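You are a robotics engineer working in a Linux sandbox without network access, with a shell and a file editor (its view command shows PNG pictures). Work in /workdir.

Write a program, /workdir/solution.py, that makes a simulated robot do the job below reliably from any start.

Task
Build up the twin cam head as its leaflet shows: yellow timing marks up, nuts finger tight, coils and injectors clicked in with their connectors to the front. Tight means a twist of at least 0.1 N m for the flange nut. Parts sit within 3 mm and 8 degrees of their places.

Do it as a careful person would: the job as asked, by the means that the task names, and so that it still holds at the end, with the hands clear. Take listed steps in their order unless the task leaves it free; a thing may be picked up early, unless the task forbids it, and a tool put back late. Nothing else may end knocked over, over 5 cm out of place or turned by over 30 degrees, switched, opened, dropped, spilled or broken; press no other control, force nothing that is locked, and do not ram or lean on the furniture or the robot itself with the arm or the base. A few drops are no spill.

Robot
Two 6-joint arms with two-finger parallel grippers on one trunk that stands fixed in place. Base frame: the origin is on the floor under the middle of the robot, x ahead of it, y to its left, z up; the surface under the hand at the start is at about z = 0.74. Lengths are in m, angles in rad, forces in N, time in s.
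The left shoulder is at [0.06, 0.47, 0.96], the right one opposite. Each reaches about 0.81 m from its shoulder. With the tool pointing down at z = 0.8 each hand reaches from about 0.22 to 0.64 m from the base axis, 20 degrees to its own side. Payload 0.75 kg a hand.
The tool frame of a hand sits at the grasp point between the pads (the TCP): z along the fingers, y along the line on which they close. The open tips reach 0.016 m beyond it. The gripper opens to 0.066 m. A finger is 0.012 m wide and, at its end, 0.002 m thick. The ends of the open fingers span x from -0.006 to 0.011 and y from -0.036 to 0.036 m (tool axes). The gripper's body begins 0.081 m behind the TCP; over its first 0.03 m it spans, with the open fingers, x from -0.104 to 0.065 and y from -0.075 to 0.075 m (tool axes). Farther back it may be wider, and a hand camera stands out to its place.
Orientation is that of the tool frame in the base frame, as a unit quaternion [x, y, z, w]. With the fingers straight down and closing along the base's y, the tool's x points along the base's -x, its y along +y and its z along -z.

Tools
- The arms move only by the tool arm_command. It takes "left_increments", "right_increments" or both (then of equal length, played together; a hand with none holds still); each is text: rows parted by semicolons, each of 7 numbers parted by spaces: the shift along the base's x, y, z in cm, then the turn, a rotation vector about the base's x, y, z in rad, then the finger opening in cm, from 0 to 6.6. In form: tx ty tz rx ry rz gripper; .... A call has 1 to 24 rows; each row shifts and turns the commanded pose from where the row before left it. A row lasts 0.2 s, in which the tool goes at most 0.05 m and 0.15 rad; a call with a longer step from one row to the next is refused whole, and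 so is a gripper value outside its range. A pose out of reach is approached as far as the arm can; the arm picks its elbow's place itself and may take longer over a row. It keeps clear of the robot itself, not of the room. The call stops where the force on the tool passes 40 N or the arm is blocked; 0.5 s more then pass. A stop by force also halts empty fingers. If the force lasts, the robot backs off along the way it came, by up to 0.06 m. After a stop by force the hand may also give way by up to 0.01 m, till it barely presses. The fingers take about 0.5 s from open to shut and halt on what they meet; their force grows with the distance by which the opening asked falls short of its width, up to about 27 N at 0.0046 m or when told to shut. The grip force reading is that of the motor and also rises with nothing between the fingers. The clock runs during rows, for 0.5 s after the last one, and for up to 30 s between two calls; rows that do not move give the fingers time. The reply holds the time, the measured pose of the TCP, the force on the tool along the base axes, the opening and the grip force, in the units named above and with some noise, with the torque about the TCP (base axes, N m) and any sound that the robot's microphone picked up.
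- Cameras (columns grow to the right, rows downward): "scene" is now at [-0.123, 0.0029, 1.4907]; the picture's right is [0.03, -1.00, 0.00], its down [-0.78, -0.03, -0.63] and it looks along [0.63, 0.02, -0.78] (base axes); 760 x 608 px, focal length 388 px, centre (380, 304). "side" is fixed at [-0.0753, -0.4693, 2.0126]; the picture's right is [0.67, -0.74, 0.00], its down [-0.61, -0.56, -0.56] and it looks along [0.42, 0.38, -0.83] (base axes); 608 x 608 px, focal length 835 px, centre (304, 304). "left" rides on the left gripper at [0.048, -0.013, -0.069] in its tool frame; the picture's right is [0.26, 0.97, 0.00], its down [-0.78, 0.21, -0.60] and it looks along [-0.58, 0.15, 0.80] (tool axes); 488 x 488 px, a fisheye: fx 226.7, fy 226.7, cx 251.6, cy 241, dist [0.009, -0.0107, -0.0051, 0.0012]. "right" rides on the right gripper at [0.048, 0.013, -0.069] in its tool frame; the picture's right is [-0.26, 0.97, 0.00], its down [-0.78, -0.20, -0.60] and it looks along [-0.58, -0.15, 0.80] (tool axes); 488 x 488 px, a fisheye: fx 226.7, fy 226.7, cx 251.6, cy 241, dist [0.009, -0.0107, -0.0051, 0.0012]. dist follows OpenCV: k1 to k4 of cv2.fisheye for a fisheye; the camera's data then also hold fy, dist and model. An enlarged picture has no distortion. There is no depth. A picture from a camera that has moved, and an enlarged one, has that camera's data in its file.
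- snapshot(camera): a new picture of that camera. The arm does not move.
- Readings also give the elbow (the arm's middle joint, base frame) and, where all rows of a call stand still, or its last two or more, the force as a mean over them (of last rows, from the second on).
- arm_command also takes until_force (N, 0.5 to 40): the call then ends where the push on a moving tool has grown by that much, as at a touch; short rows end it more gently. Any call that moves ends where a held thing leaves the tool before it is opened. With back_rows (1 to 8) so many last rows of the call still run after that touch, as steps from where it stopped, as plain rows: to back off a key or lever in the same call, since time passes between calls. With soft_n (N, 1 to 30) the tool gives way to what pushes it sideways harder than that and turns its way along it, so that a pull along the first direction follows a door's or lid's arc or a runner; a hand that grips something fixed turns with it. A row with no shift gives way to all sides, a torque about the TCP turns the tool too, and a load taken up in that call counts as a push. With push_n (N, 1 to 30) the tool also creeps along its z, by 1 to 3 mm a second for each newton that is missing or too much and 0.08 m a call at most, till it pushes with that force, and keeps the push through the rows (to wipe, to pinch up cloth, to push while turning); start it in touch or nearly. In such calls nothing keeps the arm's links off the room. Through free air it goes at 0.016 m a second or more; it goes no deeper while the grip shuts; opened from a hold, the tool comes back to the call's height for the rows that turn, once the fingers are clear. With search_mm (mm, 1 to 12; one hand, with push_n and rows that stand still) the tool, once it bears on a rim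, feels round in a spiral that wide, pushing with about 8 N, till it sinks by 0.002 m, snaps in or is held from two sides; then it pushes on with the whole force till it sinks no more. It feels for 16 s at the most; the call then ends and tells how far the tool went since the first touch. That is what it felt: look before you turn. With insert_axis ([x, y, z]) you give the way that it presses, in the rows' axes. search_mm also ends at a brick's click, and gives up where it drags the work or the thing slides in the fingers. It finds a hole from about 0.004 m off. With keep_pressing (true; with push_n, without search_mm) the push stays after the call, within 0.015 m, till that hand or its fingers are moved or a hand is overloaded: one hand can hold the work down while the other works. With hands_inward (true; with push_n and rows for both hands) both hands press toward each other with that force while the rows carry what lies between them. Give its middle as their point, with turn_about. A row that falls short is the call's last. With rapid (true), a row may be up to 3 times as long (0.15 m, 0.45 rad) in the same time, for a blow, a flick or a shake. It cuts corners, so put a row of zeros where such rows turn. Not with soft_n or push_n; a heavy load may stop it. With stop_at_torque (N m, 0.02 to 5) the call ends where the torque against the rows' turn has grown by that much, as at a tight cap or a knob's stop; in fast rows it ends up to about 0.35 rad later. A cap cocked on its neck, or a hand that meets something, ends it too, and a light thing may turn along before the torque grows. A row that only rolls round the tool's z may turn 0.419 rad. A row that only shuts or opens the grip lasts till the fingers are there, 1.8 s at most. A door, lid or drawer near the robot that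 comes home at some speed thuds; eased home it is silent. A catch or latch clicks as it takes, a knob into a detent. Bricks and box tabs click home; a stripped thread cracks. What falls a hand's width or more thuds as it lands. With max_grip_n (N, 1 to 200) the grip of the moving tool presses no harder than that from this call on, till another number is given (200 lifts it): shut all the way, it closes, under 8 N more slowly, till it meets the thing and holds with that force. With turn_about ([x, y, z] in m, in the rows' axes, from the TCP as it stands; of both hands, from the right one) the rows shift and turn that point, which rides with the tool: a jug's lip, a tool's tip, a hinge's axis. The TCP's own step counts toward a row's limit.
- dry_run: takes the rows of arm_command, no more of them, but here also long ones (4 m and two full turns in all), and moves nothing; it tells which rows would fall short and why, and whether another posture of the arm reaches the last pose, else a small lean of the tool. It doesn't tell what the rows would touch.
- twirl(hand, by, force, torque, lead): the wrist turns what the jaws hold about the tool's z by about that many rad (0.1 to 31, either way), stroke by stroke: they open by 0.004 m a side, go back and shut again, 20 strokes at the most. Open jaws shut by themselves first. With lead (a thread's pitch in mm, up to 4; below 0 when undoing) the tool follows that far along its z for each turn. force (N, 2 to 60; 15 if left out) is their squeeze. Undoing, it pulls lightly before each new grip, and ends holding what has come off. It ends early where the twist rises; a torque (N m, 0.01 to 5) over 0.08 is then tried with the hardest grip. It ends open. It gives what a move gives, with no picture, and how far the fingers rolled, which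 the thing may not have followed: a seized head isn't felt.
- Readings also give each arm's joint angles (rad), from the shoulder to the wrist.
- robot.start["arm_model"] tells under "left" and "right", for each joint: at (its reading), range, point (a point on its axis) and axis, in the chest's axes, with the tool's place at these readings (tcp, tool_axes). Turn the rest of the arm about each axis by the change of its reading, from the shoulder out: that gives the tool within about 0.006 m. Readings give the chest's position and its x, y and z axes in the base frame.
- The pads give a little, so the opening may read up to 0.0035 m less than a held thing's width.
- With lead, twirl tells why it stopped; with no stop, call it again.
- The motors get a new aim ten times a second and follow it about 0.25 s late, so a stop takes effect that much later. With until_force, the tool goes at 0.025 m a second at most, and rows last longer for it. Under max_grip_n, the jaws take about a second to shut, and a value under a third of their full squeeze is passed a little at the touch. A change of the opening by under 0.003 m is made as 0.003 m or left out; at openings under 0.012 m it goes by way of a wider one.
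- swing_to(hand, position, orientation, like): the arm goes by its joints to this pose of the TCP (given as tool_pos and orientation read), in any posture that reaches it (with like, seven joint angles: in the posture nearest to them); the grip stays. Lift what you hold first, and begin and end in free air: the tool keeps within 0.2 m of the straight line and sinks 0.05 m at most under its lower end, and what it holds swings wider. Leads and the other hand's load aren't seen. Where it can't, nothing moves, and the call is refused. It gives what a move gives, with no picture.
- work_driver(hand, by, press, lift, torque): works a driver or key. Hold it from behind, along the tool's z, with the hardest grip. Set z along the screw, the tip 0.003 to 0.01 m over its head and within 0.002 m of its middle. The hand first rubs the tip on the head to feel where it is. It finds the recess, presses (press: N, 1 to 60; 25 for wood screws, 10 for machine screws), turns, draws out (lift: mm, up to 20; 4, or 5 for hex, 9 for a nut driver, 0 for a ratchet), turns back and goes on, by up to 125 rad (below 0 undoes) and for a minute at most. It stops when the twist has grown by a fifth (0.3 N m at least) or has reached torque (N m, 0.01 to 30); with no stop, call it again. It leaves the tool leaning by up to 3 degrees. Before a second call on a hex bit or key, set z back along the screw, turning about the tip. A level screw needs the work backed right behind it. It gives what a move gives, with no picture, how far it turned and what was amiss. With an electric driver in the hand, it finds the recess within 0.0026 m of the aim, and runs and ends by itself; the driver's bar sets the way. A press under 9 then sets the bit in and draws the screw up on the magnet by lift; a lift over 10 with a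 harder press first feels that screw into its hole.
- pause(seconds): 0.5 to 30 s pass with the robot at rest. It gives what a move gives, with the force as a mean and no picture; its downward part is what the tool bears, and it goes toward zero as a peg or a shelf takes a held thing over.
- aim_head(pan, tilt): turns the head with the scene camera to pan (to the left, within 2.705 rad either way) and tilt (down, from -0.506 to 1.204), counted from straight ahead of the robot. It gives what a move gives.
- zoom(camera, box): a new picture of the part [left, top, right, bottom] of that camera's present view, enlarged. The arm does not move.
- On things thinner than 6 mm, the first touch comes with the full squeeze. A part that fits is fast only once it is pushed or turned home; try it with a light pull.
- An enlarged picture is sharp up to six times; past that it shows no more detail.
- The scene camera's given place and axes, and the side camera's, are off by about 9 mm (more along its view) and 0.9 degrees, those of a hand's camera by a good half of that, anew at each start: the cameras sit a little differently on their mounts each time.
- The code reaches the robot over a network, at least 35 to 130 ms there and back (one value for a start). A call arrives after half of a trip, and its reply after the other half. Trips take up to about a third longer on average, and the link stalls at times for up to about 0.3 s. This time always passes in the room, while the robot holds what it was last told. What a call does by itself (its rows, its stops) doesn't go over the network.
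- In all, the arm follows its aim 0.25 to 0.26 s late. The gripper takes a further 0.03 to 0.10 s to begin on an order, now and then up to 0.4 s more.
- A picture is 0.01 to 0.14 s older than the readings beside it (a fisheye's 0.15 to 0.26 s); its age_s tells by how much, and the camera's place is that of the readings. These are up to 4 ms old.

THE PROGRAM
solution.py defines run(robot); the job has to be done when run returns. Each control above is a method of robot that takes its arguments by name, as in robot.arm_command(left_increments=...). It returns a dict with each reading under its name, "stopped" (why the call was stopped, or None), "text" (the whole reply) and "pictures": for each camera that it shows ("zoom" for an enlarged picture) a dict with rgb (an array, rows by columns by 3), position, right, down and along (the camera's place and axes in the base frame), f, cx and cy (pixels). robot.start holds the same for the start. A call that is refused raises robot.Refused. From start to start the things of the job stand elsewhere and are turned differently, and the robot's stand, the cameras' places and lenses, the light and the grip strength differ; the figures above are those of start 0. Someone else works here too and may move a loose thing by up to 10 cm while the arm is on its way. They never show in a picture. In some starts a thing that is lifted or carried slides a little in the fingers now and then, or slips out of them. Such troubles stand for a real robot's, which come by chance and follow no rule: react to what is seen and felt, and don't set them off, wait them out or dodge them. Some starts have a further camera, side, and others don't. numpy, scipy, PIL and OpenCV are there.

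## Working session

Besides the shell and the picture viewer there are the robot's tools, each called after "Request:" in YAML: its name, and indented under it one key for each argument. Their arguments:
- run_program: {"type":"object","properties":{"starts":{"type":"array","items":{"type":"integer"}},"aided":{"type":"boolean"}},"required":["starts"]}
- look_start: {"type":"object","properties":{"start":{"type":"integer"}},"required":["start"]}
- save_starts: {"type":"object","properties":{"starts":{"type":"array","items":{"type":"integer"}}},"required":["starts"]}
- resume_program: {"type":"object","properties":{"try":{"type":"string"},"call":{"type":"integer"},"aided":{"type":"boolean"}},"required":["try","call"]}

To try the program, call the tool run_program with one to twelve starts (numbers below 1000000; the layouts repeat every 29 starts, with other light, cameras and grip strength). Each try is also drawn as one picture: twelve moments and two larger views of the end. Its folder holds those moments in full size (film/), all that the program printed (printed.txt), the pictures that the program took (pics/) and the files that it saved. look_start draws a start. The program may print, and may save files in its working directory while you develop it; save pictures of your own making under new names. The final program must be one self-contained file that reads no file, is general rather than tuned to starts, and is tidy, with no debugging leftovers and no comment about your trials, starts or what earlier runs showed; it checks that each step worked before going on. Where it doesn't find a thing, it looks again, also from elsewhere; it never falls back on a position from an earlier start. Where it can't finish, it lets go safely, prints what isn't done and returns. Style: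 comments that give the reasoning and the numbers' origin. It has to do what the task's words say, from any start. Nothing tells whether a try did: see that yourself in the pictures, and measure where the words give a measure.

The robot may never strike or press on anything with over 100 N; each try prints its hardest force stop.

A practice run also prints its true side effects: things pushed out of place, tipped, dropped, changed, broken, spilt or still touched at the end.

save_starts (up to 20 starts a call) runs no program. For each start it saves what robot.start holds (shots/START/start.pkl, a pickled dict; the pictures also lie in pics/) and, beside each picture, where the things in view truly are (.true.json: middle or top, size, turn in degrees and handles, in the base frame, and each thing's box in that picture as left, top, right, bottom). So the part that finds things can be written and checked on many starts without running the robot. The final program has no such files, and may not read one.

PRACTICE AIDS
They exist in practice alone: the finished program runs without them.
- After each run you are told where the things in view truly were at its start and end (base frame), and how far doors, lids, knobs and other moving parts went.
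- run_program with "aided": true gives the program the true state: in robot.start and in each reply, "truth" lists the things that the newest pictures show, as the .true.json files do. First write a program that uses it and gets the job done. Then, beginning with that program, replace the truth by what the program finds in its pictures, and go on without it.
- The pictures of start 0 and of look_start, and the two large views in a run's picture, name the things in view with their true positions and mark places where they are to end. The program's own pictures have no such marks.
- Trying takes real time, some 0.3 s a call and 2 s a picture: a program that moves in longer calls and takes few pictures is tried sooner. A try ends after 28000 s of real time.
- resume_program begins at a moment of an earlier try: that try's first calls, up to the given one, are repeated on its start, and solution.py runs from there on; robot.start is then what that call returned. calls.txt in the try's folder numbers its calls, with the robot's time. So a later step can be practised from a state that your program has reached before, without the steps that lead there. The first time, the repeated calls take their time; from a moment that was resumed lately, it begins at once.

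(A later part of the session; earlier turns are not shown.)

```bash
cd /workdir && cat src/i_cell.py
```

```text
# ---------------------------------------------------------------- handling

def backed(hand, by):
    """The hand drawn back from a grasp: upwards as far as the fingers' faces let it."""
    return shift(*by * unit(Z - hand[2, 1] * hand[:3, 1])) @ hand


class Cell:
    """The two arms, the scene camera and all that is known to stand on the bench."""

    def __init__(self, robot):
        self.robot = robot
        self.left, self.right = Arm(robot, "left"), Arm(robot, "right")
        self.scene = None
        self.things = []        # everything that a hand must keep clear of
        self.marks = []         # those of them whose places are sure enough to steer by

    def others(self, *parts):
        return [b for b in self.things if b not in parts and b.parent is None]

    def parts(self):
        return [b for b in self.things if isinstance(b, Part)]

    def mark(self, part, sure):
        self.marks = [b for b in self.marks if b is not part] + [part] * sure

    def park(self, *arms):
        """To the side, where the arm hides nothing of the kit and is out of the other's way."""
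        for arm in arms:
            side = 1 if arm is self.left else -1
            goal = pose((270, 30 + side * 590, 980), aim(0))
            if np.linalg.norm(difference(goal, arm.hand.T)[:3]) > 40:
                travel(arm, goal, self.others())

    # -- choosing poses

    def merit(self, arm, hand, opening, obstacles, rise=30):
        """1 for a pose that is easy to reach and has 4 mm of room, less for a worse one."""
        askew = abs(wrap(arm.kinematics.bearing(hand[:3, 3]) - azimuth_of(hand)))
        if askew > 140 * DEG:
            return -9.0
        least = min(ease(arm, hand), ease(arm, shift(z=rise) @ hand))
        if least > 0:
            room = clearance(apply(hand, hand_points(arm, opening)), obstacles, 4) / 4
            least = least * room if room > 0 else room
        return least - 0.1 * askew

    def merit_at(self, arm, part, T, grasp, narrower=0):
        near = [b for b in self.others(part) if np.linalg.norm(b.T[:3, 3] - T[:3, 3]) < 330]
        return self.merit(arm, T @ grasp, part.opening - 3 - narrower, near + [Body("", T, part.shape)])

    def best_turn(self, arm, part, T, grasp):
        """The best of the ways to have the part at T in this grasp, and its merit."""
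        merits = [self.merit_at(arm, part, T @ S, grasp) for S in part.turns]
        return T @ part.turns[np.argmax(merits)], max(merits)

    def best_grasp(self, arm, part, places, grasps):
        """The grasp that serves best at all these places of the part; earlier ones are preferred."""
        best, choice = -np.inf, None
        for k, grasp in enumerate(grasps):
            worst = np.inf
            for T in places:
                if worst > best:
                    worst = min(worst, self.best_turn(arm, part, T, grasp)[1] - 0.15 * k / len(grasps))
            if worst > best:
                best, choice = worst, grasp
        if grasps: log(' grasp', part.name, arm.side, 'merit %.2f' % best, 'tool', choice[:3, 2], choice[:3, 3])
        return choice, best

    def free_spot(self, arm, part):
        """A spot on the bench with room for the part: from the right hand about equally near both shoulders,
        from the left hand near its own, where it tilts the farthest either way."""
        middle = np.array((340, 0) if arm is self.right else (390, 340))
        spots = sorted(itertools.product(range(-60, 81, 20), range(-80, 81, 20)), key=np.linalg.norm)
        points, others = skin(Body("", part.on_bench(turn(part.stage_yaw * Z)), part.shape)), self.others(part)
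        return max(middle + spots, key=lambda spot: clearance(points + (*spot, 0), others, 45, bench=False))

    def resting(self, arm, part, grasp, spot):
        """How to put down a part in this grasp: as nearly upright as the hand can, or else on its side with its top
        away from the arm, whence it is the easiest to right.  Returns the degrees still amiss, and the pose."""
        keel, options = part.keel(grasp), []
        for lean, sign, off in itertools.product(part.leans, (1, -1), range(-180, 180, 20)):
            if part.falls and lean > 45:
                yaw, amiss = arm.kinematics.bearing(np.r_[spot, 0]) + np.pi * (sign < 0), abs(off)
            else:
                yaw, amiss = part.stage_yaw + yaw_of(keel), abs(wrap(off, 360 / len(part.turns)))
            T = part.on_bench(turn((yaw + off * DEG) * Z) @ turn(part.pitch * X) @ turn(sign * lean * DEG * Y) @ inv(keel), spot)
            if lean == 0 and part.socket is not None:
                T = pose(part.socket + 6 * Z, T[:3, :3])
            if (lean or sign > 0) and (T @ grasp)[2, 2] < -0.5:
                options.append((lean + 0.3 * amiss, T))
        best = (np.inf, None)
        for amiss, T in sorted(options, key=lambda option: option[0]):
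            if amiss < best[0] and (merit := self.merit_at(arm, part, T, grasp, part.narrower)) > 0.05:
                best = min(best, (amiss + 30 * (1 - merit), T), key=lambda option: option[0])
        return best

    def righting_move(self, part):
        """The arm and the grasp that get a part the farthest towards where the left hand can take it."""
        best = (np.inf, None, None)
        grasps = [grasp for grasp in part.righting_grasps() if (part.T @ grasp)[2, 2] < -0.55]
        for arm in (self.left, self.right):
            spot = self.free_spot(arm, part)
            for grasp in grasps:
                merit = self.merit_at(arm, part, part.T, grasp)
                amiss = 30 * (1 - merit) + 200 * (merit < 0.05) + 0.2 * np.linalg.norm(grasp[:3, 3] - part.middle)
                if merit > -0.3 and amiss < best[0]:
                    amiss += self.resting(arm, part, grasp, spot)[0]
                    best = min(best, (amiss, arm, grasp), key=lambda option: option[0])
        if best[1] is None:
            raise Trouble(f"no hand can get at the {part.name}")
        log(' righting', part.name, best[1].side, '%.0f' % best[0], 'tool', (part.T @ best[2])[:3, 2], 'lean %.0f' % (lean_of(part.T) / DEG))
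        return best[1:]

    # -- looking

    def look(self, arm, part, doubts):
        """Find the hand and the part anew in the hand's pictures.  Returns how well the part shows."""
        marks = [b for b in self.marks if b is not part]
        wide = arm.snapshot()
        sighted = sight(arm, marks, wide)
        span = 2 * wide.f * (part.reach + 22) / np.linalg.norm(part.centre - arm.camera.world[:3, 3])
        views = [wide] + ([arm.zoom(wide, wide.project(part.centre), span)] if span < 300 else [])
        obstacles, believed, hand = arm.fingers + self.others(), part.T, arm.hand.T
        doubts = as_covariance(doubts)
        if not sighted and part is not arm.held:        # then the part takes up the hand's error too
            doubts = doubts + level_doubts(part.T, 2, 0)
        tie, doubts = likeliest(views[-1], part, doubts, obstacles)
        free = {part: doubts} | ({arm.hand: arm.calibration.doubt(arm.q) * 4} if sighted else {})
        fit = Fit(views, marks * bool(sighted) + [part], free, obstacles, (2, 1.5, 1, 1), {part: tie})
        show(fit, part.name)
        quality = fit.quality([part], views[-1])
        log('  look', part.name, 'marks', sighted and round(fit.quality(marks), 2), 'part %.2f %.2f' % (quality, fit.quality([part])), six(to_six(inv(believed) @ part.T)), 'hand', six(difference(arm.hand.T, hand)))
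        if quality < 0.35:
            part.T = believed
        elif part is not arm.held:
            part.ground(wide)
        if sighted:
            arm.seen(fit.covariance[arm.hand])
        return quality

    def spot(self, part):
        """Check with the scene camera that the part is about where it was, and make its place exact."""
        view, believed, others = self.scene.view(part.centre, part.reach + 60), part.T, self.others(part)
        doubts = level_doubts(part.T, 3, max(part.lying[5], 0.02) * (part.lying[5] > 0.001), 0.3)
        doubts += as_covariance((0, 0, 0, *part.lying[3:5], 0))
        cast_about(view, [part], part, doubts, others, blurs=(6, 3, 2), tries=1500)
        fit = Fit([view], [part], {part: doubts}, others, (4, 2.5, 1.5, 1, 1), {part: believed})
        show(fit, 'spot_' + part.name)
        log('  spot', part.name, '%.2f' % fit.quality(), six(difference(part.T, believed)))
        if fit.quality() < part.plain:
            part.T = believed
        return fit.quality() >= part.plain

    def find(self, wanted):
        """Make sure of a part's place, and of those of the other waiting parts wherever the picture has changed."""
        self.park(self.left, self.right)
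        overview = self.scene.overview()
        changes = {part: Change(part.before, overview) for part in self.parts() if not part.placed}
        for part, change in changes.items():
            share = change.at(skin(part)).mean()
            if share > 0.1: log('   changed', part.name, part.centre, '%.2f' % share)
            if share > 0.4 or (part is wanted and part not in self.marks):
                part.fallen = part.fallen or part.missed() > 0 or not self.spot(part)
            if not part.fallen and np.linalg.norm(part.centre - part.origin) < 4:
                part.before = overview
        dump_case(self, wanted, overview)     # DEV
        for part in sorted(changes, key=lambda part: -part.reach):
            if part.fallen:
                self.search(part, changes[part])
        if wanted.fallen:
            raise Trouble(f"the {wanted.name} is nowhere to be seen")

    def leads(self, part, change, others):
        """Views, each with guesses at the part's pose: where it was last seen, wherever the bench has changed,
        and from a hand, which sees behind what hides it from the scene camera."""
        def guesses(plan, count):
            for rests, askew in attitudes:
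                for T in proposals([plan], [part], rests, others, 1 if askew else count, self.area, 150):
                    yield T, askew

        def new(points):
            return np.maximum(change.at(points), np.linalg.norm(points - part.origin, axis=-1) < part.reach + 3)

        def new_or_unseen(points):
            return np.maximum(new(points), hidden(points.reshape(-1, 3), self.scene.camera.T[:3, 3], others).reshape(points.shape[:-1]))

        last, attitudes, step = part.centre, part.attitudes(), min(1.5, part.reach / 9)
        view = self.scene.view(last, part.reach + 60)
        view.trust = new
        yield view, [(part.T, part.askew)]
        for middle, reach in sorted(change.patches(), key=lambda patch: np.linalg.norm(patch[0] - last))[:6]:
            log('   patch', middle, '%.0f' % reach)
            if NEAREST - 30 < middle[0] < FARTHEST + 150 and 0.3 * part.reach < reach < 300:
                view = self.scene.view(middle, max(reach, part.reach) + 50)
                view.trust = change.at
                yield view, guesses(Plan(view, middle, reach + part.reach, step), 2)
        arm = self.left if last[1] > 0 else self.right
        over = within_reach(arm, pose((*last[:2], BENCH), aim(arm.kinematics.bearing(last), 30 * DEG)) @ shift(z=-220))
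        if not arm.held and ease(arm, over) > 0:
            travel(arm, over, others)
            wide = arm.snapshot()
            sight(arm, self.marks, wide)
            view = arm.zoom(wide, wide.project(last), 250)
            view.trust = new_or_unseen
            yield view, guesses(Plan(view, last, 130 + part.reach, step), 3)

    def search(self, part, change):
        """Look for a part that has fallen or is not where it was."""
        self.park(self.left, self.right)
        self.mark(part, False)
        others = self.others(*[b for b in self.parts() if b.fallen])
        best = Trial(0, 0, part.T, part.askew)
        for view, guesses in self.leads(part, change, others):
            for guess, askew in guesses:
                trial = recognise(view, part, guess, askew, others)
                log('   guess', part.name, '%.2f' % trial.quality, part.missed(), trial.askew, part.centre, 'lean %.0f' % (lean_of(part.T) / DEG))
                if trial.quality > part.plain - 0.12:       # where it was missed before, it is only the last resort
                    best = max(best, trial._replace(quality=trial.quality * 0.85 ** part.missed()), key=lambda trial: trial.quality)
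                if best.T is trial.T: show(Fit([view], [part], {}, others, (1,)), 'find_' + part.name)
                if best.quality > part.plain + 0.2:
                    break
            part.T, part.askew = best.T, best.askew
            if best.quality > part.plain + 0.05:
                break
        log('  FOUND' if best.quality else '  not found', part.name, '%.2f' % best.quality, part.askew, part.centre, 'z', part.T[:3, 2], truth_of(self, part))
        part.fallen = not best.quality

    # -- picking and placing

    def pick(self, arm, part, grasp):
        """Take the part in this grasp and lift it clear, unless a close look shows that it lies otherwise."""
        self.mark(part, False)
        arm.opening, planned = part.opening, part.T @ grasp
        travel(arm, backed(planned, 28), self.others())
        if self.look(arm, part, part.doubts(self.scene.camera.T[:3, 3])) < 0.4:
            raise Trouble(f"the {part.name} is not where it was")
        goal = part.T @ grasp
        if np.linalg.norm(difference(goal, planned) / np.repeat((8, 8 * DEG), 3)) > 1:
            return
        arm.go(backed(goal, 14), pace=8)
        arm.sink(np.zeros(3), goal[:3, 3], 1.3, back=unit(backed(goal, 1)[:3, 3] - goal[:3, 3]), tries=7)
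        log('  at', six(difference(arm.hand.T, goal)))
        if np.linalg.norm(difference(arm.hand.T, goal)[:3]) > 3.5:
            self.let_go(arm, part.opening)
            raise Trouble(f"the fingers do not get to the {part.name}")
        arm.grip(0)
        log('  grip %.1f' % arm.width, six(difference(arm.hand.T, goal)), arm.reply[arm.side + '_grip_force'])
        if not min(part.widths) - 3.5 < arm.width < max(part.widths) + 1.5:     # the pads give up to 3.5 mm
            self.let_go(arm, part.opening)
            raise Trouble(f"the fingers missed the {part.name}")
        part.home, part.misses = part.T, []
        part.attach(arm.hand)
        part.T[1, 3] -= apply(part.T, grasp[:3, 3])[1]      # the fingers centre what they hold
        arm.held = part
        if part.weight:
            arm.bear(part.weight)
        arm.go(shift(z=25) @ arm.hand.T, pace=8, free=False)
        log('  lifted', six(difference(arm.hand.T, goal)), arm.force, 't', arm.reply['t'], 'call', self.robot.n)

    def let_go(self, arm, opening):
        """Open the fingers and draw them back."""
        part, arm.held = arm.held, None
        if part:
            if part.weight:
                arm.bear(0)
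            part.attach(None)
        arm.grip(opening)
        arm.go(within_reach(arm, backed(arm.hand.T, 28)), pace=10)

    def set_down(self, arm, T):
        """Lower the held part to that pose on the bench, till it bears."""
        part = arm.held
        travel(arm, shift(z=14) @ T @ inv(part.T), self.others())
        self.look(arm, part, part.gripped)
        arm.go(shift(z=10) @ T @ inv(part.T), pace=8)
        for _ in range(8):
            before = part.world[2, 3]
            height = before - T[2, 3]
            arm.slide(part.T[:3, 3], (0, 0, -np.clip(height - 3, 3, 6)), upright=1, free=False)
            log('   lower', six(difference(part.world, T)), arm.force[2])
            if before - part.world[2, 3] < 0.8:
                break
        if part.world[2, 3] - T[2, 3] > 9:      # the lowest thing, a nut, is 13 mm high
            raise Trouble(f"something is in the way of the {part.name}")

    def put_down(self, arm):
        """Put what the hand holds on the bench, or in its place in the stand, as nearly upright as it can."""
        part = arm.held
        if part.weight > 3:     # the shoulder can lift that much only nearer to itself
            arm.go(shift(x=min(0, 480 - part.centre[0]), z=10) @ arm.hand.T, pace=10)
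        amiss, T = self.resting(arm, part, inv(part.T), self.free_spot(arm, part))
        if T is None:
            raise Trouble(f"there is no way to put the {part.name} down")
        log(' put down', part.name, '%.0f' % amiss, T[:3, 3], 'lean %.0f' % (lean_of(T) / DEG), 'tool', (T @ inv(part.T))[:3, 2])
        if part.socket is not None and lean_of(T) < 0.1:        # the stand's holes are 16 mm deep
            self.put_in(arm, shift(z=10) @ T, -part.length * Z, 7, part.gripped)
            T = shift(z=-6) @ T
        else:
            self.set_down(arm, T)
            T = pose((*part.world[:2, 3], T[2, 3]), T[:3, :3])
        self.let_go(arm, part.opening - part.narrower * (lean_of(T) > 0.3))
        part.T, part.askew, part.fallen = T, False, lean_of(T) > 8 * DEG or part.socket is not None

    def take(self, part, places, grasps):
        """Get the part into the left hand, in a grasp that will also do at those places.  Where it can't, the
        right hand fetches the part, or a hand puts it down in a better way."""
        enough = min(self.best_grasp(self.left, part, places, grasps)[1], 0.45) - 0.25     # some seats are tight in any grasp
        for moves in range(8):
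            if part is self.left.held:
                return
            grasp, merit = self.best_grasp(self.left, part, [part.T, *places], grasps)
            if merit > enough and self.best_grasp(self.left, part, [part.T], grasps)[1] > (0.1 if moves or not part.fetch else 0.6):
                part.T = self.best_turn(self.left, part, part.T, grasp)[0]
                self.park(self.right)
                self.pick(self.left, part, grasp)
                continue
            spot = part.on_bench(turn(part.stage_yaw * Z) @ turn(part.pitch * X), self.free_spot(self.right, part))
            arm, (grasp, merit) = self.right, self.best_grasp(self.right, part, [part.T, spot], part.fetch)
            if merit > 0:
                part.T = self.best_turn(arm, part, part.T, grasp)[0]
            else:
                arm, grasp = self.righting_move(part)
            self.park(self.right if arm is self.left else self.left)
            self.pick(arm, part, grasp)
            if arm.held:
                self.put_down(arm)
                self.find(part)
        raise Trouble(f"no hand can get at the {part.name}")

    def enter(self, arm, points, rims, depth, within):
        """Lower these points of the held part through these rims, that deep.  A part that stops
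        short is lifted out again: pushing on would only skid it or wedge it."""
        part = arm.held
        local = apply(part.T, points)
        # A touch at the rim skids outwards, which leads in only from the near side.
        rims = rims - 0.25 * unit((arm.hand.T[:3, 3] - arm.kinematics.shoulder) * (1, 1, 0))
        arm.sink(local, rims, within, above=1.8)
        misses = np.reshape(rims - apply(arm.hand.T, local), (-1, 3))
        log('   poised', -misses.ravel())
        stuck = 0
        for _ in range(9):
            before = misses[:, 2].mean()
            if before > depth:
                return True
            if stuck > 2 or (stuck and before < 0.5):
                break
            if stuck:       # caught in the mouth, on an edge
                arm.press(local.reshape(-1, 3).mean(0), 2 + stuck, 1.5 * stuck)
            else:
                misses[:, :2] *= 0.6
                misses[:, 2] = -min(max(4, 3.5 - before), max(depth + 2 - before, 3))
                arm.slide(local, misses, free=False)
            misses = np.reshape(rims - apply(arm.hand.T, local), (-1, 3))
            log('   press' if stuck else '   down', -misses.ravel(), arm.force[2])
            stuck = stuck + 1 if misses[:, 2].mean() < before + 0.7 else 0
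        return misses[:, 2].mean() > depth

    def put_in(self, arm, mouth, points, depth, doubts, within=0.7):
        """Bring the held part to the pose where these points of it meet their rims, and on by that depth."""
        part = arm.held
        travel(arm, shift(z=14) @ mouth @ inv(part.T), self.others())
        for _ in range(4):
            self.look(arm, part, doubts)
            for height in (10, 8, 6):       # the shifts that follow leave the turn as it is
                arm.go(shift(z=height) @ mouth @ inv(part.T), pace=8)
                log('  go miss', six(difference(part.world, shift(z=height) @ mouth)))
                if np.linalg.norm(difference(part.world, mouth)[3:]) < 0.6 * DEG:
                    break
            done = self.enter(arm, points, apply(mouth, points), depth, within)
            log('  ENTER', done, six(difference(part.world, mouth)), 'call', self.robot.n)
            if done:
                return
            arm.go(shift(z=14) @ mouth @ inv(part.T), pace=5, free=False)
        raise Trouble(f"the {part.name} does not go in")

    def push_down(self, arm, part, forces):
        """Press on the part's top with the shut fingertips."""
        bearing = arm.kinematics.bearing(part.top) / DEG
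        goal = max((hold(part.top, tilt, bearing + turned) for turned in (0, -20, 20) for tilt in (32, 40, 24)),
                   key=lambda T: min(self.merit(arm, shift(z=4) @ T, 0, self.others()), 0.8))
        arm.opening = 0
        travel(arm, shift(z=10) @ goal, self.others())
        arm.sink(np.zeros(3), goal[:3, 3], 1.0, above=2)
        for _ in range(3):
            before = arm.hand.T[2, 3]
            arm.slide(np.zeros(3), (0, 0, -2.5), free=False)
            if before - arm.hand.T[2, 3] < 1:
                break
        arm.snap_in(4 * X, forces)
        arm.go(within_reach(arm, backed(arm.hand.T, 30)), pace=8, free=False)
        arm.grip(36)

    def inspect(self, arm, part, T, doubts):
        """How far off that pose the part shows: from where the hand is, and then from other sides."""
        for turned in (None, 0, 30, -30, 10):
            part.T = T
            if turned is not None:
                azimuth = arm.kinematics.bearing(part.centre) + turned * DEG
                sights = [pose(part.top, aim(azimuth, tilt * DEG)) @ shift(z=-back) for back in (30, 50) for tilt in (35, 45, 25, 55)]
                arm.opening = 36
                travel(arm, max(sights, key=lambda T: min(self.merit(arm, T, 44, self.others(), 0), 0.6)), self.others())
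            if np.linalg.norm(arm.hand.T[:3, 3] - part.top) < 80 and self.look(arm, part, doubts) > 0.4:
                yield difference(part.T, T)

    def check_seated(self, arm, part, seat, doubts, proud=2.2):
        """Look that the part lies in its seat; from then on it serves as a mark.  One that has caught
        on the way down is given a push, and failing that it has to be picked up again."""
        pushed = False
        for miss in self.inspect(arm, part, seat, doubts):
            log('  SEATED?', part.name, six(miss))
            if np.linalg.norm(miss[:2]) < 2 and miss[2] < proud and np.linalg.norm(miss[3:]) < 6 * DEG:
                part.T = seat
                return self.mark(part, True)
            if not pushed and np.linalg.norm(miss[:2]) < 2.5:
                self.push_down(arm, part, (4, 7))
                pushed = True
        part.placed = False
        raise Trouble(f"the {part.name} is not in its seat")
```

```bash
cd /workdir && cat src/j_job.py src/z_run.py
```

```text
# ---------------------------------------------------------------- the job

class Job(Cell):
    """The leaflet's steps.  The head is within the left arm's reach only, so the right one fetches."""

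    @property
    def area(self):
        """The kit lies round the head.  Farther off stands other work, with nuts of its own."""
        return self.head.T[:3, 3], 660

    def survey(self):
        """Find the kit with the scene camera; if something is missing, look again from another angle."""
        self.park(self.left, self.right)
        for pan, tilt in ((0, 0.85), (0.15, 0.75), (-0.15, 0.95)):
            self.scene = Scene(self.robot, pan, tilt)
            try:
                return self.find_kit(self.scene.tiles())
            except Trouble as trouble:
                log(trouble)
                missing = trouble
        raise missing

    def find_kit(self, tiles):
        views, self.things = [view for view, _ in tiles], []
        self.head, tray, stand, cradle = fixtures = [
            Body(name, np.eye(4), shape()) for name, shape in
            (("head", head_shape), ("tray", tray_shape), ("stand", stand_shape), ("cradle", cradle_shape))]
        self.tappets = [Tappet(shift(x, y, 2.8), tray) for x in (28, -28) for y in (-78, -26, 26, 78)]
        self.injectors = [Injector(shift(0, y, 66.4), stand) for y in (82, 36)]
        self.coils = [Coil(shift(0, y, 109.2), stand) for y in (-18, -78)]
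        self.camshafts = [Camshaft(shift(x, 0, 33.4), cradle) for x in (-32, 32)]
        stock = self.tappets + self.injectors + self.coils + self.camshafts
        for k, fixture in enumerate(fixtures):
            bodies = [fixture] + [part for part in stock if part.parent is fixture]
            plans = [Plan(view, middle, 360, 2) for view, middle in tiles]
            if not any(locate(plans, bodies, rests, self.things, 3, up=3 if k else 8) > 0.62
                       for rests in np.array_split(standing(3), 15)):
                raise Trouble(f"the {fixture.name} is nowhere to be seen")
            self.things += bodies
            q = self.scene.level(views, fixtures[:k + 1], self.things)
            log('level', fixture.name, '%.2f' % q, six(to_six(fixture.T)))
        for part in stock:
            part.attach(None)
        Fit(views, stock, {part: part.lying for part in stock}, self.things, (3, 2, 1.5, 1))
        for part in self.injectors + self.coils:
            part.socket = part.T[:3, 3]
        self.marks = list(self.things)
        self.bridges, self.nuts = [Bridge(), Bridge()], [Nut() for _ in STUDS]
        for parts, step, yaws in ((self.bridges, 3, standing(3, 180)), (self.nuts, 1.2, standing(15, 60))):
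            plans = [Plan(view, middle, 330, step) for view, middle in tiles]
            for part in parts:
                if locate(plans, [part], yaws, self.things, area=self.area) < part.plain - 0.05:
                    raise Trouble(f"a {part.name} is nowhere to be seen")
                log('found', part.name, six(to_six(shift(595, 125, 740) @ inv(self.head.T) @ part.T)))
                self.things.append(part)
        for shaft in self.camshafts:
            red, _, blue = views[1].colours(views[1].project(shaft.T[:3, 3] + 8 * Z))
            shaft.side = 1 if red > blue else -1       # blue goes to the inlet's side, red to the exhaust's
            log('band', red, blue)
        for parts in (self.camshafts, self.bridges, self.nuts):     # the near ones lie in the way of the far ones
            parts.sort(key=lambda part: part.centre[0])
        overview = self.scene.overview()
        for part in self.parts():
            part.origin, part.before = part.centre, overview

    def calibrate(self):
        """Teach each arm where its hand truly is, from its camera's views of the kit."""
        head = self.head.T[:3, 3]
        sights = {self.left: ((-145, 205, 190, -20, 15), (-65, 95, 190, -30, 35), (5, 25, 190, -45, 45)),
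                  self.right: ((-175, -375, 190, 20, 20), (-75, -225, 190, 45, 35), (-55, -375, 160, 15, 25))}
        for arm, poses in sights.items():
            if find_camera_mount(arm).quality() < 0.7:
                raise Trouble(f"the {arm.side} camera does not show the fingers")
            arm.opening, good = 36, 0
            for *offset, azimuth, tilt in poses * 2:
                arm.go(pose(head + offset, aim(azimuth * DEG, tilt * DEG)))
                before = arm.hand.T
                fit = sight(arm, self.marks, arm.snapshot())
                log('sight', fit and round(fit.quality(), 2), six(difference(arm.hand.T, before)))
                if fit:
                    arm.seen(fit.covariance[arm.hand])
                    good += 1
                if good == 3:
                    break
            else:
                raise Trouble(f"the {arm.side} camera does not show the kit")
            self.park(arm)

    # -- the steps

    def fit_tappet(self, tappet, seat):
        """It is let go when 10 mm deep, and slides down the rest of its 13 mm."""
        arm = self.left
        if not tappet.placed:
            self.take(tappet, [shift(z=2) @ seat], tappet.fit)
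            seat = shift(z=-2) @ self.best_turn(arm, tappet, shift(z=2) @ seat, inv(tappet.T))[0]
            self.put_in(arm, shift(z=13) @ seat, np.zeros(3), 9.5, tappet.gripped)
            tappet.placed = True
            self.let_go(arm, 35)
            arm.go(within_reach(arm, shift(z=20) @ arm.hand.T), pace=10)
        self.check_seated(arm, tappet, seat, (0.3, 0.3, 3, 0.02, 0.02, 0.001))

    def fit_camshaft(self, shaft, seat):
        arm = self.left
        if not shaft.placed:
            self.take(shaft, [seat], shaft.fit)
            self.lay_in(shaft, seat)
            shaft.placed = True
            self.let_go(arm, 33)
        self.check_seated(arm, shaft, seat, (1, 1, 2, 0.01, 0.05, 0.01))
        self.park(arm)
        if not shaft.agrees(self.scene.view(apply(seat, 122 * Y), 80)):     # its tail fits either way up
            shaft.T, shaft.placed = seat @ turn(np.pi * Y), False
            raise Trouble("the camshaft's timing mark is not up")

    def lay_in(self, shaft, seat):
        """Its flat tail meets its slot 14.5 mm above the saddles, with 2 mm of play, and 7 mm above them
        its thrust collars have as much between the bearing walls.  It is lined up before each."""
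        arm, ends = self.left, np.array([(0, -115, 0), (0, 95, 0)])

        def lower(heights, highest, within):
            for height in heights:
                arm.go(shift(z=height) @ seat @ inv(shaft.T), pace=4, free=height > 16)
                log('   lower', height, six(difference(shaft.world, seat)), arm.force)
                misses = apply(shaft.world, ends) - apply(seat, ends)
                if misses[:, 2].max() < highest and np.abs(misses[:, :2]).max() < within:
                    break
            return misses[:, 2].max() < highest

        travel(arm, shift(z=42) @ seat @ inv(shaft.T), self.others())
        for _ in range(5):
            self.look(arm, shaft, shaft.gripped)
            lower((32, 25, 22, 19, 20, 19), 23, 1.2)
            if lower((10, 9, 8), 12.5, 1.0) and lower((1, -1), 3, 2):
                return
            arm.go(shift(z=30) @ seat @ inv(shaft.T), pace=4, free=False)
        raise Trouble("the camshaft does not go in")

    def fit_bridge(self, bridge, seat):
        arm, rise = self.left, STUD_TIP - SADDLE
        if not bridge.placed:
            self.take(bridge, [seat], bridge.fit)
            seat = self.best_turn(arm, bridge, seat, inv(bridge.T))[0]
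            self.put_in(arm, shift(z=rise) @ seat, np.array([(-70, 0, 0), (70, 0, 0)]), rise - 2, bridge.gripped)
            bridge.placed = True
            self.let_go(arm, 28)
        self.check_seated(arm, bridge, seat, (1, 1, 2, 0.01, 0.02, 0.01))

    def plan_strokes(self, nut, seat):
        """The fingers' tilt, and the longest swing round the stud that the arm then manages with ease.
        Closing fingers turn a nut on by the 15 degrees that bring its flats in line, so a swing of 45
        degrees takes it from flat to flat."""
        arm, plans = self.left, []
        near = [b for b in self.others(nut) if np.linalg.norm(b.T[:3, 3] - seat[:3, 3]) < 200]
        for swing, tilt in itertools.product((45, 105), range(20, 57, 2)):
            hands = [shift(z=z) @ seat @ turn(a * swing * DEG * Z) @ nut_grasp(tilt) for a, z in ((-0.5, 0), (0, 8), (0.5, 8))]
            least = min(ease(arm, T) for T in hands)
            if least > 0:
                room = min(clearance(apply(T, hand_points(arm, 28)), near, 3) for T in hands)
                plans.append((min(least, 0.7) + swing / 400 * (least > 0.45) - (room < 1.5) - tilt / 2000, tilt, swing * DEG))
        if not plans:
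            raise Trouble("a stud is out of reach")
        log(' strokes', max(plans)[:2], max(plans)[2] / DEG)
        return max(plans)[1:]

    def fit_nut(self, nut, started):
        arm, foot = self.left, started[:3, 3] - NUT_TRAVEL * Z
        seat = pose(foot, rot(arm.kinematics.bearing(foot) * Z))
        tilt, swing = self.plan_strokes(nut, seat)
        if nut.placed:
            nut.placed = next(self.inspect(arm, nut, nut.T, (0.3, 0.3, 2.5, 0.003, 0.003, 0.25)), None) is not None
            if not nut.placed:
                raise Trouble("the nut is not on its stud")
            nut.T = pose(foot + np.clip(nut.T[2, 3] - foot[2], 0, NUT_TRAVEL) * Z, nut.T[:3, :3])
            start = shift(z=nut.T[2, 3] - foot[2]) @ seat @ turn(swing / 2 * Z) @ nut_grasp(tilt)
            arm.opening = 28
            travel(arm, within_reach(arm, backed(start, 20)), self.others())
            arm.go(backed(start, 8), pace=6)
            arm.sink(np.zeros(3), start[:3, 3], 1.3, back=unit(backed(start, 1)[:3, 3] - start[:3, 3]), tries=5)
        else:
            self.take(nut, [], [nut_grasp(min(tilt, 54))])
            self.start_nut(nut, seat)
        try:
            self.run_down(nut, seat, nut_grasp(tilt), swing)
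        finally:
            self.let_go(arm, 28)

    def start_nut(self, nut, seat):
        """Its chamfer takes the stud's tip 2 mm deep, before the threads meet."""
        arm, started = self.left, shift(z=NUT_TRAVEL) @ seat
        self.put_in(arm, shift(z=2) @ started, np.zeros(3), 1.0, nut.gripped, within=0.6)
        arm.slide(nut.T[:3, 3], (0, 0, -2), free=False)
        self.look(arm, nut, nut.gripped)
        miss = difference(nut.world, started)
        log('  ON?', six(miss))
        if not -0.9 < miss[2] < 1.3 or np.linalg.norm(miss[:2]) > 2.5:
            arm.go(shift(z=14) @ arm.hand.T, pace=5, free=False)
            raise Trouble("the nut is not on its stud")
        nut.attach(None)
        arm.held, nut.placed, nut.T = None, True, started

    def run_down(self, nut, seat, grasp, swing):
        """Turn the nut, stroke by stroke, till it is down and stays put while the fingers are dragged
        round its corners.  That takes about 0.2 N m, and forces them apart by up to 2 mm."""
        arm, foot, middle = self.left, seat[:3, 3], yaw_of(seat)
        height, unseen, seen, stuck, last, bias = nut.T[2, 3] - foot[2], 0.0, None, 0, False, np.zeros(3)
        for count in range(90):
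            # The last strokes end at two angles in turn: a nut that follows them can't look unmoved.
            last = last or height < 0.5
            angle = wrap(azimuth_of(arm.hand.T) - middle) + swing / 2 - 14 * DEG * (last and count % 2)
            while angle > 5 * DEG and ease(arm, about(foot, -angle) @ arm.hand.T) < -0.2:
                angle -= 3 * DEG
            arm.orbit(arm.hand.T, foot, -angle, PITCH * angle / (2 * np.pi), free=False, opening=0, push=np.r_[-Z, 0, 0, 0])
            if not NUT_FLATS - 3.5 < arm.width < NUT_FLATS + 3:     # it measures 15 mm across its corners
                raise Trouble("the fingers missed the nut")
            forced, drop, yaw = arm.width > NUT_FLATS, PITCH * (angle + 15 * DEG) / (2 * np.pi), azimuth_of(arm.hand.T)
            height, unseen = max(height - drop, 0), unseen + drop
            nut.T = pose(foot + height * Z, rot(yaw * Z))
            log('  stroke %.0f w %.1f h %.1f' % (angle / DEG, arm.width, height), 't', arm.reply['t'], end=' ')
            if height < 1.0:
                swing = 45 * DEG
            goal = shift(z=height) @ seat @ turn(swing / 2 * Z) @ grasp
            back = wrap(middle - azimuth_of(arm.hand.T)) + swing / 2
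            arm.orbit(about(foot, -back) @ shift(*bias) @ goal, foot, back, opening=28)
            bias = np.clip(bias - 0.4 * (arm.hand.T - goal)[:3, 3], -2, 2)
            log('back', (arm.hand.T - goal)[:3, 3])
            if unseen > PITCH or forced or last:
                unseen = 0.0
                if self.look(arm, nut, (0.3, 0.3, 0.7, 0.003, 0.003, 0.25)) < 0.35:
                    raise Trouble("the nut is not on its stud")
                height = max(height + np.clip(nut.T[2, 3] - foot[2] - 0.3 - height, -0.7, 0.7), 0)     # it looks 0.3 mm too high
                last = (last or forced) and height < 1.2
                unmoved = last and seen is not None and abs(wrap(yaw_of(nut.T) - seen, 60 * DEG)) < 5 * DEG
                stuck, seen = (stuck + 1) * unmoved, yaw_of(nut.T)
                log('   height %.2f seen %.2f yaw %.0f' % (height, nut.T[2, 3] - foot[2], seen / DEG), stuck, nut_truth(self, arm, foot))
                goal = shift(z=height) @ seat @ turn(swing / 2 * Z) @ grasp
                if stuck == 2:
                    log('  TIGHT')
                    return
            for _ in range(3):
                if np.linalg.norm((goal - arm.hand.T)[:3, 3]) > 1.8:
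                    arm.slide(np.zeros(3), (goal - arm.hand.T)[:3, 3], upright=1)
        raise Trouble("the nut does not get tight")

    def click_in(self, part, seat):
        """Push an injector or a coil down its bore till it is heard to snap in: first while holding it, and
        since it slides through the pads at about 20 N, then on its top."""
        arm, mouth, doubts = self.left, shift(z=part.depth) @ seat, (0.5, 0.5, 3, 0.01, 0.01, 0.05)
        if not part.placed:
            self.take(part, [mouth, seat], part.fit)
            # Its dark tip shows well against the bench, but not against the bore.
            travel(arm, shift(-105, 155, 67 + part.length) @ self.head.T @ inv(part.T), self.others())
            self.look(arm, part, part.gripped)
            self.put_in(arm, mouth, -part.length * Z, min(part.depth - 4, 19), (0.3, 0.1, 0.3, 0.002, 0.002, 0.005), within=0.5)
            part.placed, arm.heard = True, ""
            for short in (14, 3, -1):
                if part.world[2, 3] > seat[2, 3] + short + 1:
                    arm.go(shift(z=short) @ seat @ inv(part.T), pace=6, free=False)
                    log('   deeper', six(difference(part.world, seat)), arm.force)
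            arm.snap_in(apply(part.T, -40 * Z), (8, 13, 17, 20))
            self.let_go(arm, part.opening - 2)
        self.check_seated(arm, part, seat, doubts, proud=6)
        if "snap" not in arm.heard:
            self.push_down(arm, part, (5, 10, 15, 19, 22, 25, 27, 29, 29))
            self.check_seated(arm, part, seat, doubts)
        if "snap" not in arm.heard:
            raise Trouble(f"the {part.name} did not click")
        arm.heard = ""

    # -- the whole

    def steps(self):
        """What is to be done with which part, and where on the head, in the leaflet's order."""
        steps = [(self.fit_tappet, part, (*bore, DECK - 13)) for part, bore in zip(self.tappets, BORES)]
        steps += [(self.fit_camshaft, part, (45 * part.side, 0, SADDLE)) for part in self.camshafts]
        steps += [(self.fit_bridge, part, (0, y, SADDLE)) for part, y in zip(self.bridges, (-95, 95))]
        steps += [(self.fit_nut, part, (*stud, SADDLE + BRIDGE_HEIGHT + NUT_TRAVEL)) for part, stud in zip(self.nuts, STUDS)]
        for parts, places, rim in ((self.injectors, PORTS, BOSS_TOP), (self.coils, WELLS, WELL_TOP)):
            steps += [(self.click_in, part, (*place, rim + part.length - part.depth)) for part, place in zip(parts, places)]
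        return [(step, part, self.head.T @ shift(*place)) for step, part, place in steps]

    def do(self, step, part, seat):
        """Try a step again and again, each time from what is then to be seen."""
        for attempt in range(10):
            log('=====', step.__name__, apply(inv(self.head.T), seat[:3, 3]).round(), 'attempt', attempt, 't', max(self.left.reply['t'], self.right.reply['t']), 'call', self.robot.n)
            try:
                self.free_hands(keep=part if attempt % 2 else None)
                if not part.placed and part is not self.left.held:
                    self.find(part)
                return step(part, seat)
            except (Trouble, self.robot.Refused) as trouble:
                log('TROUBLE', trouble, truth_of(self, part))
                print(f"Setback: {trouble}.")
                if part.fallen and np.linalg.norm((part.centre - apply(seat, part.middle))[:2]) < 12:
                    part.T, part.placed, part.fallen = seat, True, False        # it may have dropped into its seat
                elif not (part.fallen or part.placed or part.parent):
                    part.misses.append(part.centre)
        raise Trouble(f"the {part.name} could not be fitted")

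    def free_hands(self, keep=None):
        """Let go of what is in its seat and put down the rest; the left hand may keep one part."""
        for arm in (self.left, self.right):
            if arm.held and arm.held.placed:
                self.let_go(arm, arm.held.opening - 2)
            elif arm.held and not (arm.held is keep and arm is self.left):
                arm.go(within_reach(arm, shift(z=20) @ arm.hand.T), pace=6, free=False)
                self.put_down(arm)

    def leave(self):
        """End with the hands empty and clear.  What can't be put down properly is lowered onto whatever is below."""
        for action in (self.free_hands, self.lower_and_release, lambda: self.park(self.left, self.right)):
            try:
                action()
            except (Trouble, self.robot.Refused) as trouble:
                print(f"Setback: {trouble}.")

    def lower_and_release(self):
        for arm in (self.left, self.right):
            if arm.held:
                for _ in range(40):
                    before = arm.hand.T[2, 3]
                    if not arm.slide(np.zeros(3), (0, 0, -6), upright=1, free=False) or before - arm.hand.T[2, 3] < 1:
                        break
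                self.let_go(arm, arm.held.opening)


def run(robot):
    job, todo = Job(robot), None
    try:
        job.survey()
        job.calibrate()
        todo = job.steps()
        while todo:
            job.do(*todo[0])
            todo.pop(0)
    except (Trouble, robot.Refused) as trouble:
        print(f"Stopped: {trouble}.")
    job.leave()
    if todo == []:
        print("The head is built.")
    else:
        print("Not done:", ", ".join(part.name for _, part, _ in todo) if todo else "all of the job")
```

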